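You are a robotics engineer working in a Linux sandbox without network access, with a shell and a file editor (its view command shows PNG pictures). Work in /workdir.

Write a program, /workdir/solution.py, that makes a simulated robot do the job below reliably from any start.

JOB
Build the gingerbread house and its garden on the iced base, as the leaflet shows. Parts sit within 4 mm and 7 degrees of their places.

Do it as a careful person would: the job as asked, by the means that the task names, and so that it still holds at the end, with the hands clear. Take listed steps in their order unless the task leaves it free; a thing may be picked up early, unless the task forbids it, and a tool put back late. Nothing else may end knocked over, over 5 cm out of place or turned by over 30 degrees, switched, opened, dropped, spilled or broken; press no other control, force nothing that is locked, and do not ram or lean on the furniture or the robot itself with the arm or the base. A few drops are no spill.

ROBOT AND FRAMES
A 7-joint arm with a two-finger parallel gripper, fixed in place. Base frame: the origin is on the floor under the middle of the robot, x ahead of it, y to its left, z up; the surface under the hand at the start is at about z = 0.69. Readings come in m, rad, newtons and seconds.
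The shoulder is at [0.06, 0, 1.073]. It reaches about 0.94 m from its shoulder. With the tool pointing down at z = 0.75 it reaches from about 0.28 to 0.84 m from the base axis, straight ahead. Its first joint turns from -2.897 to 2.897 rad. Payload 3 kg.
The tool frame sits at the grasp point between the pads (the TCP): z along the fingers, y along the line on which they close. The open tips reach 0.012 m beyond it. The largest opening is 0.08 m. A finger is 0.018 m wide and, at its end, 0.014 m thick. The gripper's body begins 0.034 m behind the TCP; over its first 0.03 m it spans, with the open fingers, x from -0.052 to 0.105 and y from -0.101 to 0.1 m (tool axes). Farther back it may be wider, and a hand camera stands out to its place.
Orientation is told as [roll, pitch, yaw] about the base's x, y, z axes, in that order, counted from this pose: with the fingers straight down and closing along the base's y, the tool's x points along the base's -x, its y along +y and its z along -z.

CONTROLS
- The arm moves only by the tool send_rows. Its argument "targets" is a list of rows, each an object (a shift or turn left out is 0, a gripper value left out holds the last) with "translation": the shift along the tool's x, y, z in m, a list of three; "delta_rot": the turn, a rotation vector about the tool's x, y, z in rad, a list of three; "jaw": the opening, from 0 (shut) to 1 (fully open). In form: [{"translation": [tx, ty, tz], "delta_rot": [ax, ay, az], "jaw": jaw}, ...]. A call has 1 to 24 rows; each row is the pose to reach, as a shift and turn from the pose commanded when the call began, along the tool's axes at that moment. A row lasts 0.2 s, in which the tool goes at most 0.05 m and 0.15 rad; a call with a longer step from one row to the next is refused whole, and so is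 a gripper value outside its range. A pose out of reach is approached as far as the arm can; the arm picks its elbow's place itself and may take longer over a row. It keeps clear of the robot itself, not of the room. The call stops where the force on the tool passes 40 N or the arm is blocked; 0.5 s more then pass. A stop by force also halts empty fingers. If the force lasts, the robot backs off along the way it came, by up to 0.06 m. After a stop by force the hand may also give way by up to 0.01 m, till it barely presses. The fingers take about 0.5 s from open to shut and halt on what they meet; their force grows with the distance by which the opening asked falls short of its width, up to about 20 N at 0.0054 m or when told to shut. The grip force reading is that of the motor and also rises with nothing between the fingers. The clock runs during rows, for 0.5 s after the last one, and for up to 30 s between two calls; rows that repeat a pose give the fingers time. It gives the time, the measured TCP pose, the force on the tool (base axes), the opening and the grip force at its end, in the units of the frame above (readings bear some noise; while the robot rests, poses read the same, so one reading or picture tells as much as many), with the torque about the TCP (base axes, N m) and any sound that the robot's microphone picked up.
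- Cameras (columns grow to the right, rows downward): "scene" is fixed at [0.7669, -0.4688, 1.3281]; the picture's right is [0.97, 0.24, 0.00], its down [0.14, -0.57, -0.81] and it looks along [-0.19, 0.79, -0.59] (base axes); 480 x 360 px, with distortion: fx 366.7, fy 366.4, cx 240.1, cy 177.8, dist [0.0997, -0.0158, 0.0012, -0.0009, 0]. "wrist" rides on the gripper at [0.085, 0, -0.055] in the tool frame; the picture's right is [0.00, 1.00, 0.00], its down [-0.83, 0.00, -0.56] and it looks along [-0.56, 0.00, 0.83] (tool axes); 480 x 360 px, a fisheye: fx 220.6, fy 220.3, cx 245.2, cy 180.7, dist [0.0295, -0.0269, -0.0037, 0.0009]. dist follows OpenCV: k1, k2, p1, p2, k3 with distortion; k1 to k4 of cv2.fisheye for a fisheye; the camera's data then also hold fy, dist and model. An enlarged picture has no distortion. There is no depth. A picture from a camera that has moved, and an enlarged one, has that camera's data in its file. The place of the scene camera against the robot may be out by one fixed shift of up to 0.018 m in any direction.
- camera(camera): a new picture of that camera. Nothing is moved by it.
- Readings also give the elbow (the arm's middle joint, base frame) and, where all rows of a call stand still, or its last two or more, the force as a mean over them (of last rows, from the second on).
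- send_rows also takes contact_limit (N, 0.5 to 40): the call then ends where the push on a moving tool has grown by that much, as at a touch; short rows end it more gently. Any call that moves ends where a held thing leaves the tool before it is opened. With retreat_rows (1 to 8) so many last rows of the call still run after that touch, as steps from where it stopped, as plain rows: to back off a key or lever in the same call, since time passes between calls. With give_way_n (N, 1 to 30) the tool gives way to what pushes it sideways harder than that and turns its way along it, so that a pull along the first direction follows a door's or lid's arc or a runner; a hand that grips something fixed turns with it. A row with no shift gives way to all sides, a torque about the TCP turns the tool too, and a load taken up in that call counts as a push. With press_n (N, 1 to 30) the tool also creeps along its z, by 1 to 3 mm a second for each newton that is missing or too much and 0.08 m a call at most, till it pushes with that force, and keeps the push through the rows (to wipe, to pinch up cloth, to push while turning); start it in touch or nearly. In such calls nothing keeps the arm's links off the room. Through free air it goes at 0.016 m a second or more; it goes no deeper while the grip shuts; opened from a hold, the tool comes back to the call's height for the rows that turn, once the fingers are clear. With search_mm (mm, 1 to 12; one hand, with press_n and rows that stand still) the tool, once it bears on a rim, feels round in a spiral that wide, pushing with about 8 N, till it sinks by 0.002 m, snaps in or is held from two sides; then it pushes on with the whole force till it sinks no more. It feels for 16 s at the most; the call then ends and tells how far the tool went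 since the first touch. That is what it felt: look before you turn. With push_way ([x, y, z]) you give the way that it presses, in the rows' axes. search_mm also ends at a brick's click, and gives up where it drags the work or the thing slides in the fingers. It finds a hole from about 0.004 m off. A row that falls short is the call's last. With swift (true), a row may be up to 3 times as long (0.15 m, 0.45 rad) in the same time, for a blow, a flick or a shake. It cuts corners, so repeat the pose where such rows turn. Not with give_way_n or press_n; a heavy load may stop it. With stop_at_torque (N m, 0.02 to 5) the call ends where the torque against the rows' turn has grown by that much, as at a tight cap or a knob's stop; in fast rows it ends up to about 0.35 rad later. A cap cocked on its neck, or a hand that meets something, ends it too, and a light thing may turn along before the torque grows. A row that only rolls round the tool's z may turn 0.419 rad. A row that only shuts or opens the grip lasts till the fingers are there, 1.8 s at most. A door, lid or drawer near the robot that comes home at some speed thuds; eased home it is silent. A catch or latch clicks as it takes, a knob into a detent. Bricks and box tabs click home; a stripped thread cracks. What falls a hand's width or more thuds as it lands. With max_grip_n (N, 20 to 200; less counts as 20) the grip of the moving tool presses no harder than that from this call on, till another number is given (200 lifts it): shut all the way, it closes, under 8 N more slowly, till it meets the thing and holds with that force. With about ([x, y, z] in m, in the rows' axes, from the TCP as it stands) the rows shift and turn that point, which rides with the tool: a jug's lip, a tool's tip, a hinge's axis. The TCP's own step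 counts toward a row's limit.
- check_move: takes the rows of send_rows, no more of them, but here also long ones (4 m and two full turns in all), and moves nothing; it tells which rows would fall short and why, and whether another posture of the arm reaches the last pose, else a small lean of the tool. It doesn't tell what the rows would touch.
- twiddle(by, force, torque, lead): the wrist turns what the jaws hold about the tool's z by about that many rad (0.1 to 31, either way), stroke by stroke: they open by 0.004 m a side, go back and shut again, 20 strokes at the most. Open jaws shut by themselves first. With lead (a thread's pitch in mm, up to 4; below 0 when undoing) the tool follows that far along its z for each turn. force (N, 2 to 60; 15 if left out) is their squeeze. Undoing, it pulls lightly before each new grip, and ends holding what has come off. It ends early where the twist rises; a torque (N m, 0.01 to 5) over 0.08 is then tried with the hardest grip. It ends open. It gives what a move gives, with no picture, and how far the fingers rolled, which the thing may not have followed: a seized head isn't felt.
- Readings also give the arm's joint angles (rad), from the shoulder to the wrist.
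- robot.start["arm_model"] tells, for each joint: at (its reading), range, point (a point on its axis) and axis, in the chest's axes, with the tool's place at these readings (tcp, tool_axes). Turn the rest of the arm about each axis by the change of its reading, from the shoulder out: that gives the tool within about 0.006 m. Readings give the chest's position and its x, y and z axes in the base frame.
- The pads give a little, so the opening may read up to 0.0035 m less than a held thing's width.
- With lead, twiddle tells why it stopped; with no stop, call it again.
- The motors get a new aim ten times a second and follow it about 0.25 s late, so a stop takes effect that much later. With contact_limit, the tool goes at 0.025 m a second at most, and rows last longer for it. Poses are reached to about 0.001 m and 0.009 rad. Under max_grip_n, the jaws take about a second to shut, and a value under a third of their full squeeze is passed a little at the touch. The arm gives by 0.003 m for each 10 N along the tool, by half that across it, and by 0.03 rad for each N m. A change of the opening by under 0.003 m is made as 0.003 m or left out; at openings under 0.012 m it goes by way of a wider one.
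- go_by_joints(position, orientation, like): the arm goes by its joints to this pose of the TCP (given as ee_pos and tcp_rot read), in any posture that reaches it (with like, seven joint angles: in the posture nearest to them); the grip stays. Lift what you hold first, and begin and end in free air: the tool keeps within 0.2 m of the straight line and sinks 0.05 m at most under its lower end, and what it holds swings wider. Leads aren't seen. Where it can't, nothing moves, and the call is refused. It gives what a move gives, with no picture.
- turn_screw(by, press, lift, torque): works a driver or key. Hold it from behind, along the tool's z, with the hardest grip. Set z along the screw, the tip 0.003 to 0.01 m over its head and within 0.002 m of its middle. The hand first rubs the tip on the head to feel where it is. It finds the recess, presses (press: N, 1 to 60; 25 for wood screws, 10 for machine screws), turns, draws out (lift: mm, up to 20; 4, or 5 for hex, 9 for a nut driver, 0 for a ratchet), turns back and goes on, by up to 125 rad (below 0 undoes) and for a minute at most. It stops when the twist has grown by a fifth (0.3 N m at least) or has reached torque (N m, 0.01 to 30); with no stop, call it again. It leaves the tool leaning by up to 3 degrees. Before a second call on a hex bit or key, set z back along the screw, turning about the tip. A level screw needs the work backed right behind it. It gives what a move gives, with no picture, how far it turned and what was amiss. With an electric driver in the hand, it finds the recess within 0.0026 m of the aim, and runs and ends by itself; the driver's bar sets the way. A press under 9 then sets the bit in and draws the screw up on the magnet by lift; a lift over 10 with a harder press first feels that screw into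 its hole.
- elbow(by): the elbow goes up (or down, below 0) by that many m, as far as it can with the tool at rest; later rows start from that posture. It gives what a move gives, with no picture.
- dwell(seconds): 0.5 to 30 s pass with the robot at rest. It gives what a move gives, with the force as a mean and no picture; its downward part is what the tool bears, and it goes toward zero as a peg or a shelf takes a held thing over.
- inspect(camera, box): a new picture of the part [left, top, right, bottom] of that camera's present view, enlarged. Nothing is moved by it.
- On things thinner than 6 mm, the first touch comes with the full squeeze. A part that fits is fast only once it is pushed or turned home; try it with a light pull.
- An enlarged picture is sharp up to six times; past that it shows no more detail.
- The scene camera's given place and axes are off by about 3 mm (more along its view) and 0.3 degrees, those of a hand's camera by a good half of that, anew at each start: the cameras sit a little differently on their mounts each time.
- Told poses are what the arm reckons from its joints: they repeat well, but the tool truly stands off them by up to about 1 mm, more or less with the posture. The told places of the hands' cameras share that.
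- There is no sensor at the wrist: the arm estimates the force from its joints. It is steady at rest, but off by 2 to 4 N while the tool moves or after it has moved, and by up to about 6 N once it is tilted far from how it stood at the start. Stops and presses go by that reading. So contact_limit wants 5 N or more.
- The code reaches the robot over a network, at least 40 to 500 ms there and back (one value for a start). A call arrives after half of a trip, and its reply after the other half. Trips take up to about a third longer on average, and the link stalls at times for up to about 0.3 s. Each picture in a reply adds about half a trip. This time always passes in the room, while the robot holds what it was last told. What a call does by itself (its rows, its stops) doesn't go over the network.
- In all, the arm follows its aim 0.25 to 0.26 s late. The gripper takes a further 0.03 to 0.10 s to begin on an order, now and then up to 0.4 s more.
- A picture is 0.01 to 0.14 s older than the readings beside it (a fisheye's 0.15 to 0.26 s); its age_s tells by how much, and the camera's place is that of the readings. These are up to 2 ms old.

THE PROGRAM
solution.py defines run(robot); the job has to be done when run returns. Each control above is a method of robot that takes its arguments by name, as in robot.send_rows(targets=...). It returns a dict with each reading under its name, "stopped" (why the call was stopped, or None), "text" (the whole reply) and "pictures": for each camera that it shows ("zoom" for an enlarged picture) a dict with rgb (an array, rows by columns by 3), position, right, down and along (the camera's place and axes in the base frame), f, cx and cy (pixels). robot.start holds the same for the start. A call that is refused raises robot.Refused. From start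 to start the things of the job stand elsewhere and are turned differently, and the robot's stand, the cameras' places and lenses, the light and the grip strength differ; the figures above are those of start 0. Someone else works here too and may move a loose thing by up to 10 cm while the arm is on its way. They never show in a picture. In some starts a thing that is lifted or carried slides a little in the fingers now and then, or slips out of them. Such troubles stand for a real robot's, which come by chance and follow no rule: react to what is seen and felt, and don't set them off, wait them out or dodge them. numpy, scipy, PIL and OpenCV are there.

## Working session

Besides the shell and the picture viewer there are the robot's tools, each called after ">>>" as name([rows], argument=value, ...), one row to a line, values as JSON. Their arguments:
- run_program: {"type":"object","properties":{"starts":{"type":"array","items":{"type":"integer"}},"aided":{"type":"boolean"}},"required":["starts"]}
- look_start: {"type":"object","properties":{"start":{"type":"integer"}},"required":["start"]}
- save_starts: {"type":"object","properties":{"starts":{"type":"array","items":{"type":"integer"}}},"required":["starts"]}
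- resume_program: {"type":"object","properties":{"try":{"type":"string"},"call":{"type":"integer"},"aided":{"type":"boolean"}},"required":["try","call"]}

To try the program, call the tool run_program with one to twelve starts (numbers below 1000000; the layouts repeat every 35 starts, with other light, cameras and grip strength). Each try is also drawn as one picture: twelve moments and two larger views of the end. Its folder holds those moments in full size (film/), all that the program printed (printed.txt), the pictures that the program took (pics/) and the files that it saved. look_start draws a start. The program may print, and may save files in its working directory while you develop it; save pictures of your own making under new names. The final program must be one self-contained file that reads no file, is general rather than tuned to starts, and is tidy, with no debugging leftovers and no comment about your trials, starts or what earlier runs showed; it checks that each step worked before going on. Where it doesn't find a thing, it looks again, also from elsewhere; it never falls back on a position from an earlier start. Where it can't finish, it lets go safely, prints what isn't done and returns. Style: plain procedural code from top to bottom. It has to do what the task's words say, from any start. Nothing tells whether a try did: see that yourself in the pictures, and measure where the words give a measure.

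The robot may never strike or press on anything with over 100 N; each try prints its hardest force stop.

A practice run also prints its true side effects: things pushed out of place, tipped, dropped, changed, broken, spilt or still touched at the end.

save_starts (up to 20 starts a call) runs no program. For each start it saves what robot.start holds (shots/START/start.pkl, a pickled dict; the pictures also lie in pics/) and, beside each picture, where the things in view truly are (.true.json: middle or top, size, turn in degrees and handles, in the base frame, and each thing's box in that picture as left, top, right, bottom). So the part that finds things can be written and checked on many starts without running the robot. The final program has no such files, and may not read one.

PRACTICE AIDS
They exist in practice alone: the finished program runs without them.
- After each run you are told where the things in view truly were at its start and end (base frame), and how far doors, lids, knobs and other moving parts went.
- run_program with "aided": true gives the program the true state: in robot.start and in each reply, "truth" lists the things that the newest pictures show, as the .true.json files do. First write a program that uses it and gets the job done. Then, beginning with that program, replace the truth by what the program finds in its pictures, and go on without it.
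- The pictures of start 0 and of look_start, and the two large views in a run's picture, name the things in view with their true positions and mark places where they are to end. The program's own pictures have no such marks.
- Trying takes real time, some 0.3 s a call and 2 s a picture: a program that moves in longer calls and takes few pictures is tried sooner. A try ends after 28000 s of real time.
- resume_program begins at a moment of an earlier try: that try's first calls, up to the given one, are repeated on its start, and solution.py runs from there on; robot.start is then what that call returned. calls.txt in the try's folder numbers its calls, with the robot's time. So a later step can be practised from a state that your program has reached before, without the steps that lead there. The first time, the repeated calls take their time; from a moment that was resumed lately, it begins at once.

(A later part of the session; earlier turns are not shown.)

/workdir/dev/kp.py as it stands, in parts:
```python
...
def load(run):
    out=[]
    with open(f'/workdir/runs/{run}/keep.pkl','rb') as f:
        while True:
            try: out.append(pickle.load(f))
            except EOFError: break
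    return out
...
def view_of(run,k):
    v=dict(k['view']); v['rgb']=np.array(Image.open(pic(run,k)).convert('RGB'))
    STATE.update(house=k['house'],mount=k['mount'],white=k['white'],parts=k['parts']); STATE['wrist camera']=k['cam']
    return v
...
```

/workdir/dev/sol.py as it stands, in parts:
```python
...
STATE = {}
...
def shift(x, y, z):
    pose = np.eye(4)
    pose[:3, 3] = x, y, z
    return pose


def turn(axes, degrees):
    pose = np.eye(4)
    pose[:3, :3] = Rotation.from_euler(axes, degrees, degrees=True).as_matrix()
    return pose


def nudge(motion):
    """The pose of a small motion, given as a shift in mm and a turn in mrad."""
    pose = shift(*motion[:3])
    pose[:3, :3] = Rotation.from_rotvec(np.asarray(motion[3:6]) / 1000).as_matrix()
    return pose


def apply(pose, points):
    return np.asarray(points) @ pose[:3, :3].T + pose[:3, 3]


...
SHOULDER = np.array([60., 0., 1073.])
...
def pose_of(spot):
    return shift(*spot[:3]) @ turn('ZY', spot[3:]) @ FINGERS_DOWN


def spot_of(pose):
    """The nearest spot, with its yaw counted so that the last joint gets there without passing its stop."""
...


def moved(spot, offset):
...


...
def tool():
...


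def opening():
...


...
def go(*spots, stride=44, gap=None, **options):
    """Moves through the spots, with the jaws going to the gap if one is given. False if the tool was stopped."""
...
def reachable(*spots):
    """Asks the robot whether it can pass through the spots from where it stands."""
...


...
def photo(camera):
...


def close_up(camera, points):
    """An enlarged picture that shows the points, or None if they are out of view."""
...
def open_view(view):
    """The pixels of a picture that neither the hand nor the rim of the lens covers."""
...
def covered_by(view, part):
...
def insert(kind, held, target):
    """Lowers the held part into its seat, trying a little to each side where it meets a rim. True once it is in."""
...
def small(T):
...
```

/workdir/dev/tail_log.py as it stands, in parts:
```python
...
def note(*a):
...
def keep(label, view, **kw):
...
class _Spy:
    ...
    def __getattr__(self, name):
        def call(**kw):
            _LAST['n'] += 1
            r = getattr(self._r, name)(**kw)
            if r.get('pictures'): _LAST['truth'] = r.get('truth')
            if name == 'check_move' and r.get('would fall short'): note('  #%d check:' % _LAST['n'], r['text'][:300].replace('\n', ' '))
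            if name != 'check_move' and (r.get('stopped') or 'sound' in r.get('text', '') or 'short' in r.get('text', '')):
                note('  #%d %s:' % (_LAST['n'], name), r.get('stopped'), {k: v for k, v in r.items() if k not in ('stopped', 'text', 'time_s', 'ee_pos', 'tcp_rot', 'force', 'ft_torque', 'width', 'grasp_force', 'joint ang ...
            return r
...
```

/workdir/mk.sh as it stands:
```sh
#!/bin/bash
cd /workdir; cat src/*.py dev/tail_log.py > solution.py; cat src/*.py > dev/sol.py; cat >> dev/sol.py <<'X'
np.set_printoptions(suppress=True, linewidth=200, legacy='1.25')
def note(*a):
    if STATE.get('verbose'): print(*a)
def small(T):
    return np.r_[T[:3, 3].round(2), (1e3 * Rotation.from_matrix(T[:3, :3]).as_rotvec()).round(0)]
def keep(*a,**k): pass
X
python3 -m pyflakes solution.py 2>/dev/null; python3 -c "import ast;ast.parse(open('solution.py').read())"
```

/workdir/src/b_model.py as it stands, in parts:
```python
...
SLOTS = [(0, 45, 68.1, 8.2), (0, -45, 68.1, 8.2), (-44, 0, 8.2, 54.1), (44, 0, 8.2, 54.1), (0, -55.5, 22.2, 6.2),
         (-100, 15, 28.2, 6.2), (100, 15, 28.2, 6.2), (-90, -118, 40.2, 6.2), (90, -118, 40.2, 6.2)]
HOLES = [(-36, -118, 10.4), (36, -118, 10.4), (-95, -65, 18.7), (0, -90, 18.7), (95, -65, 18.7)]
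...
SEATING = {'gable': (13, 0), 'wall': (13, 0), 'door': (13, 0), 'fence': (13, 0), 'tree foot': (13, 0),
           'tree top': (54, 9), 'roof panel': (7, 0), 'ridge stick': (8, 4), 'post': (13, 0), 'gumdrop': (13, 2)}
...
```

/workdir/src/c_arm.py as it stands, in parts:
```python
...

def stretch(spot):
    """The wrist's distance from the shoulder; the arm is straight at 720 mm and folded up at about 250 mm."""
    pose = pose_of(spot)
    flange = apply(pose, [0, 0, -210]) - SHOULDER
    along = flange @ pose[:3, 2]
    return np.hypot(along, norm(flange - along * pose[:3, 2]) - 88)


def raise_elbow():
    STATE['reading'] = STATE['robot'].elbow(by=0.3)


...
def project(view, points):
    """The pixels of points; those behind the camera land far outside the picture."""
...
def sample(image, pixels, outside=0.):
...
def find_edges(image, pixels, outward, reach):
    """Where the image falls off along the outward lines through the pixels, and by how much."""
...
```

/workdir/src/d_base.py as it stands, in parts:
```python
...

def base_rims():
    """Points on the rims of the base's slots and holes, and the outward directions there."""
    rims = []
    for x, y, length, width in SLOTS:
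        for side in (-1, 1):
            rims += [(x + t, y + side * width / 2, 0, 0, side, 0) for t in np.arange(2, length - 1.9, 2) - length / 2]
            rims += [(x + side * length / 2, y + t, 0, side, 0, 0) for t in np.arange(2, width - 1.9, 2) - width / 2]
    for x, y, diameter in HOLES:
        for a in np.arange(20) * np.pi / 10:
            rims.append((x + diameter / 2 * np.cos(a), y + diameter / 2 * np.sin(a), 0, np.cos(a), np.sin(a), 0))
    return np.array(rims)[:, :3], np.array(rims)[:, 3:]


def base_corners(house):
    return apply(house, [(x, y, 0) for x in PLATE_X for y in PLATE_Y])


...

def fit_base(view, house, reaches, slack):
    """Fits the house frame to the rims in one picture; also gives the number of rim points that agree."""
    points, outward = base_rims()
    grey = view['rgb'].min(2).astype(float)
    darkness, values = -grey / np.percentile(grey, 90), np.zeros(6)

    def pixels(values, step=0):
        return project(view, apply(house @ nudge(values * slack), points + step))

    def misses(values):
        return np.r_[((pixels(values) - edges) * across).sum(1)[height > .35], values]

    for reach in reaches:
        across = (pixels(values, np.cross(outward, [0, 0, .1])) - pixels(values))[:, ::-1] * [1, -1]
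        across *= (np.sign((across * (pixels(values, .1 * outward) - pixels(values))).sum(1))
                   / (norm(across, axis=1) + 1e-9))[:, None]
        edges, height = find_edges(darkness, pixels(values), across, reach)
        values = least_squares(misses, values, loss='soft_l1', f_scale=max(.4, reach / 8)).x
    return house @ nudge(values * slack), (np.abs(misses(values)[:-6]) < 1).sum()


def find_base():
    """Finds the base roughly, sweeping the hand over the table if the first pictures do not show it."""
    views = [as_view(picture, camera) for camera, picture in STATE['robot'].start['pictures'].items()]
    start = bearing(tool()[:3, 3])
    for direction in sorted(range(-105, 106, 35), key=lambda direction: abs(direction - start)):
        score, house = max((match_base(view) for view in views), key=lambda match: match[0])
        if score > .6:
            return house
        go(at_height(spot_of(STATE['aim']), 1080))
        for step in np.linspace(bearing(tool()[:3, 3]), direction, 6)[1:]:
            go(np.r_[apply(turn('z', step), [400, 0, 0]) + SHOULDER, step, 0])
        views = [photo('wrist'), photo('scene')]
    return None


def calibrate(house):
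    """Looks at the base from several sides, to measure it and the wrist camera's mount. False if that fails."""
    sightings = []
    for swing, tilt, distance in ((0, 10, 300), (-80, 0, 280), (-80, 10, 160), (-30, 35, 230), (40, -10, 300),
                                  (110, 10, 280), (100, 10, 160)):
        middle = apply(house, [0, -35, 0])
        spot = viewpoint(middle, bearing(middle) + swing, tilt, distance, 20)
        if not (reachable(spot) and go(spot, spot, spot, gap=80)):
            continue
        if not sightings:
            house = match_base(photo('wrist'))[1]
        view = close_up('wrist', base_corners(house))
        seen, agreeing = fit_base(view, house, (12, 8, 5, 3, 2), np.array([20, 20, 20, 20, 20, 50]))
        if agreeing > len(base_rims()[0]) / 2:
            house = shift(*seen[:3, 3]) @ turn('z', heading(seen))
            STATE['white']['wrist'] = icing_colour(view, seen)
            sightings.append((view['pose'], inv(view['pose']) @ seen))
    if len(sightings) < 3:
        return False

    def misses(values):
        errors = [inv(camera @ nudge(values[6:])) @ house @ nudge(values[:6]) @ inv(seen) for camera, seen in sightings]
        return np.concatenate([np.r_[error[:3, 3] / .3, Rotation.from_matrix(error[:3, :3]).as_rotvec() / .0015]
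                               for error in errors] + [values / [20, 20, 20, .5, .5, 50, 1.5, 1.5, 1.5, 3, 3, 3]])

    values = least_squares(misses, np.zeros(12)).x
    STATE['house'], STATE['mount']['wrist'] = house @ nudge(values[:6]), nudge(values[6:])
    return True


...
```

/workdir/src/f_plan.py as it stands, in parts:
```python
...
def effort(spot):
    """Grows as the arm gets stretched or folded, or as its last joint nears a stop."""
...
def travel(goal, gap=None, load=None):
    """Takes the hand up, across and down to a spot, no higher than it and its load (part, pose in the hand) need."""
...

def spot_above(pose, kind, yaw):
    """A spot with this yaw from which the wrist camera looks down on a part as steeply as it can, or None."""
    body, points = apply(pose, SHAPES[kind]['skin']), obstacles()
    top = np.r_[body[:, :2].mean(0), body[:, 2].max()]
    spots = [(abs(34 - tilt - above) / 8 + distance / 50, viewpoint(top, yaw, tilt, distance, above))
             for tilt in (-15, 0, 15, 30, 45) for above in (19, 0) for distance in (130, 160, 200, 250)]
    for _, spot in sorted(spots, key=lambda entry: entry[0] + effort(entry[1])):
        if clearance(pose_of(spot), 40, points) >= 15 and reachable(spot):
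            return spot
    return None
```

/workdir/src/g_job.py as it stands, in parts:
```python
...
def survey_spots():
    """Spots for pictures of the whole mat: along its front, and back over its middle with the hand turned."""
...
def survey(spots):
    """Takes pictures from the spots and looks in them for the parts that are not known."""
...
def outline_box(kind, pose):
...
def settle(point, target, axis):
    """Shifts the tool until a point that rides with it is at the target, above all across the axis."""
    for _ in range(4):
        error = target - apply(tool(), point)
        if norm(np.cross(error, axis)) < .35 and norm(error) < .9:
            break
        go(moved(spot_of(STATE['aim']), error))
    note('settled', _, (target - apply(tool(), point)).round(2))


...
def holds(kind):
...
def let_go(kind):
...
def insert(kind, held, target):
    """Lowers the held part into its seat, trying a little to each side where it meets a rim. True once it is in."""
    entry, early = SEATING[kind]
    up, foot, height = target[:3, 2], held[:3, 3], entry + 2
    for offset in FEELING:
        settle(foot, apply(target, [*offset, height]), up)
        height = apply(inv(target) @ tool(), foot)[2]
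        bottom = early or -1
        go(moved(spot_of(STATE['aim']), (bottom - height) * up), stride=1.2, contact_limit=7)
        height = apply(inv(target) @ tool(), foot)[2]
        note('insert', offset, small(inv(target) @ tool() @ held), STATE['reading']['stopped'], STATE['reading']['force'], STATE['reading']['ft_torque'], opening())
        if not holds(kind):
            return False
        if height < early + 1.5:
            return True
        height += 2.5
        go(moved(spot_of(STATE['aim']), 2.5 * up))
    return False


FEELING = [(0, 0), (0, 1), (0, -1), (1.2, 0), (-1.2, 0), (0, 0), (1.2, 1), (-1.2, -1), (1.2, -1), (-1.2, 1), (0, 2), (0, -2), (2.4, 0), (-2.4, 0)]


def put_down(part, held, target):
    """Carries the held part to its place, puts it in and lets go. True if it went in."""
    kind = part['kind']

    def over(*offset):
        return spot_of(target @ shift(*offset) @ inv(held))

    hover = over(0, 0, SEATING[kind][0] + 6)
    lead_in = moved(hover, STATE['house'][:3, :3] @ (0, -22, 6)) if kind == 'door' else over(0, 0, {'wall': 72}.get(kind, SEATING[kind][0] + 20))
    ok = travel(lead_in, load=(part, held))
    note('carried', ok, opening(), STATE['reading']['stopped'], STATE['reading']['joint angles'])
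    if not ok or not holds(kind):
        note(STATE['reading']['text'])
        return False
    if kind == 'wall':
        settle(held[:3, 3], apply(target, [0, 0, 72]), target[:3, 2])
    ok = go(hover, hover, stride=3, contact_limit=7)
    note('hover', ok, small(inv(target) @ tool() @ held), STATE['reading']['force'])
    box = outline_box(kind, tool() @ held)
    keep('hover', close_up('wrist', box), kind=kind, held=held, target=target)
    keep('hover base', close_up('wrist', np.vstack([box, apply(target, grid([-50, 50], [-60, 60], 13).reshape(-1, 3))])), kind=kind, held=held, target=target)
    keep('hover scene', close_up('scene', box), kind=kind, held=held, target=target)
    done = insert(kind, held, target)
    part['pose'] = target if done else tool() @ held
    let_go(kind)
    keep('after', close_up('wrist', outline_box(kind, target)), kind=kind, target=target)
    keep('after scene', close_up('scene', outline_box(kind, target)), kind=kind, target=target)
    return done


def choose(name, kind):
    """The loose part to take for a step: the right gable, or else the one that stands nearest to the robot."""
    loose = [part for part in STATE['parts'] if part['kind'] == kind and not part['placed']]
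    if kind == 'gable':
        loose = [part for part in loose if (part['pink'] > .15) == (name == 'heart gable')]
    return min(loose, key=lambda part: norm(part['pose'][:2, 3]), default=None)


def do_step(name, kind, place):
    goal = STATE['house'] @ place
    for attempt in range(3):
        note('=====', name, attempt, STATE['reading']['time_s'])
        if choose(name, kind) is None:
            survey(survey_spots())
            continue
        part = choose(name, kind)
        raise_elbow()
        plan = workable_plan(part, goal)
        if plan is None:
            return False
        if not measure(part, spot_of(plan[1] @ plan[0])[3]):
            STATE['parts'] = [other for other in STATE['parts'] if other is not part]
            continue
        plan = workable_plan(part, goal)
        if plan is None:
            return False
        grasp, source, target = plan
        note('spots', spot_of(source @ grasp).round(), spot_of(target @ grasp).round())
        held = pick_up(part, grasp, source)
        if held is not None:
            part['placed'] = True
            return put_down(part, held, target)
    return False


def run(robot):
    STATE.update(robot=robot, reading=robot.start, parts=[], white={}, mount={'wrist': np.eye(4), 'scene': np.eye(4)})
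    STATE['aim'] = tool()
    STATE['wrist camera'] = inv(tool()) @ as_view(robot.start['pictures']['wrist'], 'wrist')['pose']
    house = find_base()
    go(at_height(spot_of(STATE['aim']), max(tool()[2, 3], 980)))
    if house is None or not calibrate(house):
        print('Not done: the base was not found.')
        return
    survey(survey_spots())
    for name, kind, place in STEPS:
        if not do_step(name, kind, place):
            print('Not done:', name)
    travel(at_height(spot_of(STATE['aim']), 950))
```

```bash
cd /workdir && python3 - <<'E'
s=open('src/c_arm.py').read()
a=s.index('def stretch(spot):'); b=s.index('def raise_elbow')
s=s[:a]+'''def posture(spot):
    """With the elbow up: the wrist's distance from the shoulder, and how far the hand is bent down from the forearm.

    The arm is straight at 720 mm and folded up at about 250 mm; the wrist meets its stop at -33 degrees.
    """
    pose = pose_of(spot)
    flange, fingers = apply(pose, [0, 0, -207]) - SHOULDER, pose[:3, 2]
    across = flange - flange @ fingers * fingers
    wrist = flange - 88 * across / norm(across)
    reach, out = norm(wrist), wrist[:2] / norm(wrist[:2])
    forearm = np.arccos(min(1, (reach ** 2 + 393 ** 2 - 327 ** 2) / (786 * reach))) - np.arcsin(wrist[2] / reach)
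    return reach, np.degrees(np.arctan2(-fingers[2], fingers[:2] @ out) - forearm) - 12


'''+s[b:]
open('src/c_arm.py','w').write(s)

s=open('src/d_base.py').read()
a=s.index('def base_rims'); b=s.index('def base_corners')
s=s[:a]+'''def base_rims():
    """Points on the rims of the icing, around its slots, its holes and itself, and the ways onto the icing there."""
    rims = []
    for x, y, length, width, step in [(*slot, 2) for slot in SLOTS] + [(0, -35, 260, 200, 8)]:
        for side in (-1, 1):
            way = side if step == 2 else -side
            rims += [(x + t - length / 2, y + side * width / 2, 0, 0, way, 0) for t in np.arange(2, length - 1.9, step)]
            rims += [(x + side * length / 2, y + t - width / 2, 0, way, 0, 0) for t in np.arange(2, width - 1.9, step)]
    for x, y, diameter in HOLES:
        for a in np.arange(20) * np.pi / 10:
            rims.append((x + diameter / 2 * np.cos(a), y + diameter / 2 * np.sin(a), 0, np.cos(a), np.sin(a), 0))
    return np.array(rims)[:, :3], np.array(rims)[:, 3:]


'''+s[b:]
a=s.index('def fit_base'); b=s.index('def find_base')
s=s[:a]+'''def fit_base(view, house, reaches, slack):
    """Fits the house frame to the rims in one picture; also gives how many rim points agree, and how many show."""
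    points, outward = base_rims()
    mask = open_view(view).copy()
    for part in STATE['parts']:
        mask &= 1 - cv2.dilate(covered_by(view, part), np.ones((7, 7)))
    shown = sample(mask, project(view, apply(house, points))[None])[0] > 0
    if shown.sum() < 20:
        return house, 0, shown.sum()
    points, outward, values = points[shown], outward[shown], np.zeros(6)
    darkness = -np.log(view['rgb'].min(2) + 60.)

    def pixels(values, step=0):
        return project(view, apply(house @ nudge(values * slack), points + step))

    def misses(values):
        return np.r_[((pixels(values) - edges) * across).sum(1)[height > .18], values]

    for reach in reaches:
        across = (pixels(values, np.cross(outward, [0, 0, .1])) - pixels(values))[:, ::-1] * [1, -1]
        across *= (np.sign((across * (pixels(values, .1 * outward) - pixels(values))).sum(1))
                   / (norm(across, axis=1) + 1e-9))[:, None]
        edges, height = find_edges(darkness, pixels(values), across, reach)
        values = least_squares(misses, values, loss='soft_l1', f_scale=max(.4, reach / 8)).x
    return house @ nudge(values * slack), (np.abs(misses(values)[:-6]) < 1).sum(), len(points)


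'''+s[b:]
s=s.replace("seen, agreeing = fit_base","seen, agreeing, _ = fit_base")
open('src/d_base.py','w').write(s)
E
./mk.sh; cat > dev/t12.py <<'E'
import sys; sys.path.insert(0,'/workdir/dev')
from kp import *
for run in sys.argv[1:]:
    K=load(run); print(run)
    for i,k in enumerate(K):
        if k['label']=='hover base':
            v=view_of(run,k)
            for p in STATE['parts']:
                if p['kind']==k['kind'] and p['placed'] and abs((inv(k['house'])@p['pose'])[2,3]+18)<1: p['pose']=v['tool']@k['held']
            h,a,n=fit_base(v,k['house'],(6,4,2),np.array([5,5,.05,0,0,20]))
            d=inv(k['target'])@h@inv(k['house'])@k['target']
            print('%-14s'%k['kind'],small(d)[[0,1,2,5]],a,n,v['model'] if 'model' in v else '',int(v['f']))
E
python3 dev/t12.py 012_start1 012_start8
```

```text
012_start1
gable          [-0.26  0.37  0.44  0.  ] 503 523  135
gable          [-0.38  0.05  0.02 -0.  ] 419 421  136
wall           [0.22 0.54 0.03 2.  ] 77 77  302
wall           [-0.05 -0.26  0.05 -3.  ] 75 75  301
door           [-0.  0.  0.  0.] 0 2  430
tree foot      [ 0.49  0.72  0.   -2.  ] 36 44  276
tree foot      [-0.27 -0.15  0.12 -1.  ] 104 111  277
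tree top       [0.21 0.25 0.   0.  ] 29 29  278
tree top       [ 0.87 -0.03  0.   -0.  ] 22 22  266
roof panel     [-0.59  0.26  0.66 -0.  ] 148 170  111
roof panel     [-0.04 -1.   -0.04  1.  ] 110 117  111
red gumdrop    [-1.06  0.07  0.59 -2.  ] 173 239  111
yellow gumdrop [-1.61  0.02  0.79 -0.  ] 161 206  111
purple gumdrop [-0.89 -0.18  0.33 -1.  ] 172 186  188
post           [-0.97 -0.14  0.06  1.  ] 148 186  211
post           [-0.2  -0.96  0.01 11.  ] 70 89  182
fence          [-0.92  0.36  0.   -1.  ] 22 24  237
fence          [ 1.21 -0.16  0.   -3.  ] 20 25  213
012_start8
gable          [-0.14  0.11  0.14  1.  ] 493 510  135
gable          [-0.31 -0.3   0.02 -0.  ] 376 417  111
wall           [-0.05  0.22  0.02  1.  ] 76 76  307
wall           [ 0.41 -0.11  0.01 -2.  ] 77 77  307
door           [ 0.  0.  0. -0.] 0 1  431
tree foot      [0.26 0.34 0.   1.  ] 39 43  282
tree foot      [-1.34 -0.07  0.01 -2.  ] 84 192  111
tree top       [ 0.16  0.07  0.   -0.  ] 29 29  284
tree top       [ 0.63 -0.17  0.   -1.  ] 20 20  254
roof panel     [-0.08 -0.11 -0.08  1.  ] 146 155  111
roof panel     [-0.48  0.08  0.74  0.  ] 142 164  111
ridge stick    [-0.41 -0.2   0.   -0.  ] 253 253  137
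red gumdrop    [-0.66  0.01  0.04 -1.  ] 218 227  186
yellow gumdrop [-1.55  0.35  0.28 -3.  ] 176 206  111
purple gumdrop [-0.49 -0.31  0.39 -1.  ] 171 181  187
post           [-0.49 -0.31  0.16  0.  ] 158 187  214
post           [-1.42 -1.29  0.   -2.  ] 65 96  111
fence          [-0.71 -0.29  0.    1.  ] 32 34  200
fence          [-0.81 -0.04  0.    0.  ] 27 28  250
```

```bash
cd /workdir && python3 - <<'E'
s=open('src/g_job.py').read()
a=s.index('def put_down'); b=s.index('def choose')
s=s[:a]+'''def put_down(part, held, target):
    """Carries the held part to its place, puts it in and lets go. True if it went in."""
    kind = part['kind']

    def over(*offset, twist=0):
        return spot_of(target @ shift(*offset) @ turn('z', twist) @ inv(held))

    if kind == 'roof panel':
        target = target @ shift(3 * np.sign(target[2, 0]), 0, 0)
    hover = over(0, 0, SEATING[kind][0] + 8)
    way = [over(0, 0, SEATING[kind][0] + 22), hover]
    if kind == 'door':
        way[0] = moved(hover, STATE['house'][:3, :3] @ (0, -22, 6))
    if kind == 'wall':
        twist = min((30, -30), key=lambda twist: effort(over(0, 0, 42, twist=twist)) + abs(over(0, 0, 42, twist=twist)[3] - spot_of(STATE['aim'])[3]) / 300)
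        way = [over(0, 0, 102, twist=twist), over(0, 0, 42, twist=twist), over(0, 0, 42), hover]
    ok = travel(way[0], load=(part, held))
    note('carried', ok, opening(), STATE['reading']['joint angles'])
    if not ok or not holds(kind):
        note('LOST', STATE['reading']['time_s'], tool()[:3, 3].round(), STATE['reading']['text'][-200:])
        STATE['parts'] = [other for other in STATE['parts'] if other is not part]
        keep('lost', photo('wrist'), kind=kind, held=held)
        keep('lost', photo('scene'), kind=kind, held=held)
        for spot in survey_spots():
            if reachable(spot) and travel(spot, gap=80):
                keep('lost survey', photo('wrist'), kind=kind)
        keep('lost', photo('scene'), kind=kind, held=held)
        return False
    keep('lead', close_up('wrist', outline_box(kind, tool() @ held)), kind=kind, held=held, target=target)
    ok = go(*way[1:], hover, stride=3, contact_limit=7)
    note('hover', ok, small(inv(target) @ tool() @ held), STATE['reading']['force'])
    box = outline_box(kind, tool() @ held)
    keep('hover', close_up('wrist', box), kind=kind, held=held, target=target)
    keep('hover scene', close_up('scene', box), kind=kind, held=held, target=target)
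    done = ok and insert(kind, held, target)
    part['pose'] = target if done else tool() @ held
    let_go(kind)
    spot = spot_above(target, kind, spot_of(STATE['aim'])[3], (200, 250))
    if spot is not None and travel(spot):
        view = close_up('wrist', np.vstack([base_corners(STATE['house']), outline_box(kind, target)]))
        keep('after', view, kind=kind, target=target)
        house, agreeing, shown = fit_base(view, STATE['house'], (10, 6, 4, 2), np.array([5, 5, 0, 0, 0, 20]))
        motion = house @ inv(STATE['house'])
        note('base', small(inv(STATE['house']) @ house), agreeing, shown)
        if agreeing > 40 and norm(base_corners(house) - base_corners(STATE['house']), axis=1).max() > 1.5:
            STATE['house'] = house
            for other in STATE['parts']:
                if other['placed']:
                    other['pose'] = motion @ other['pose']
    return done


'''+s[b:]
s=s.replace("if height < early + 1.5:","if height < max(early + 1.5, entry - 4.5):")
s=s.replace("""STATE['reading']['stopped'], STATE['reading']['force'], STATE['reading']['ft_torque'], opening())""","""bool(STATE['reading']['stopped']), STATE['reading']['force'], STATE['reading']['ft_torque'], opening())""")
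s=s.replace(", (0, 0), (1.2, 1), (-1.2, -1), (1.2, -1), (-1.2, 1), (0, 2), (0, -2), (2.4, 0), (-2.4, 0)]",", (3, 0), (-3, 0)]").replace("(1.2, 0), (-1.2, 0)","(1.5, 0), (-1.5, 0)")
s=s.replace("""    note('settled', _, (target - apply(tool(), point)).round(2))
""","")
s=s.replace("""            STATE['parts'] = [other for other in STATE['parts'] if other is not part]
            continue""","""            note('GONE')
            STATE['parts'] = [other for other in STATE['parts'] if other is not part]
            survey(survey_spots())
            continue""")
s=s.replace("""        if not do_step(name, kind, place):
            print('Not done:', name)
""","""        if name == 'ridge stick' and any('roof' in n or 'gable' in n for n in failed) or 'roof' in name and any('gable' in n for n in failed) or name.replace('top', 'foot') in failed:
            continue
        if not do_step(name, kind, place):
            print('Not done:', name)
            failed.append(name)
""").replace("""    survey(survey_spots())
    for name""","""    survey(survey_spots())
    failed = []
    for name""")
open('src/g_job.py','w').write(s)
s=open('src/f_plan.py').read()
s=s.replace("def spot_above(pose, kind, yaw):","def spot_above(pose, kind, yaw, distances=(130, 160, 200, 250)):").replace("for distance in (130, 160, 200, 250)]","for distance in distances]")
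open('src/f_plan.py','w').write(s)
s=open('dev/tail_log.py').read()
s=s.replace("""r.get('stopped'), {k: v for k, v in r.items() if k not in ('stopped', 'text',""","""str(r.get('stopped'))[:60], {k: v for k, v in r.items() if not k.startswith(('joints allow', 'stopped')) and k not in ('text',""")
s=s.replace("r['text'][:300]","r['text'][:120]")
open('dev/tail_log.py','w').write(s)
E
grep -n stretch src/*.py; ./mk.sh
```

```text
src/f_plan.py:33:    """Grows as the arm gets stretched or folded, or as its last joint nears a stop."""
```

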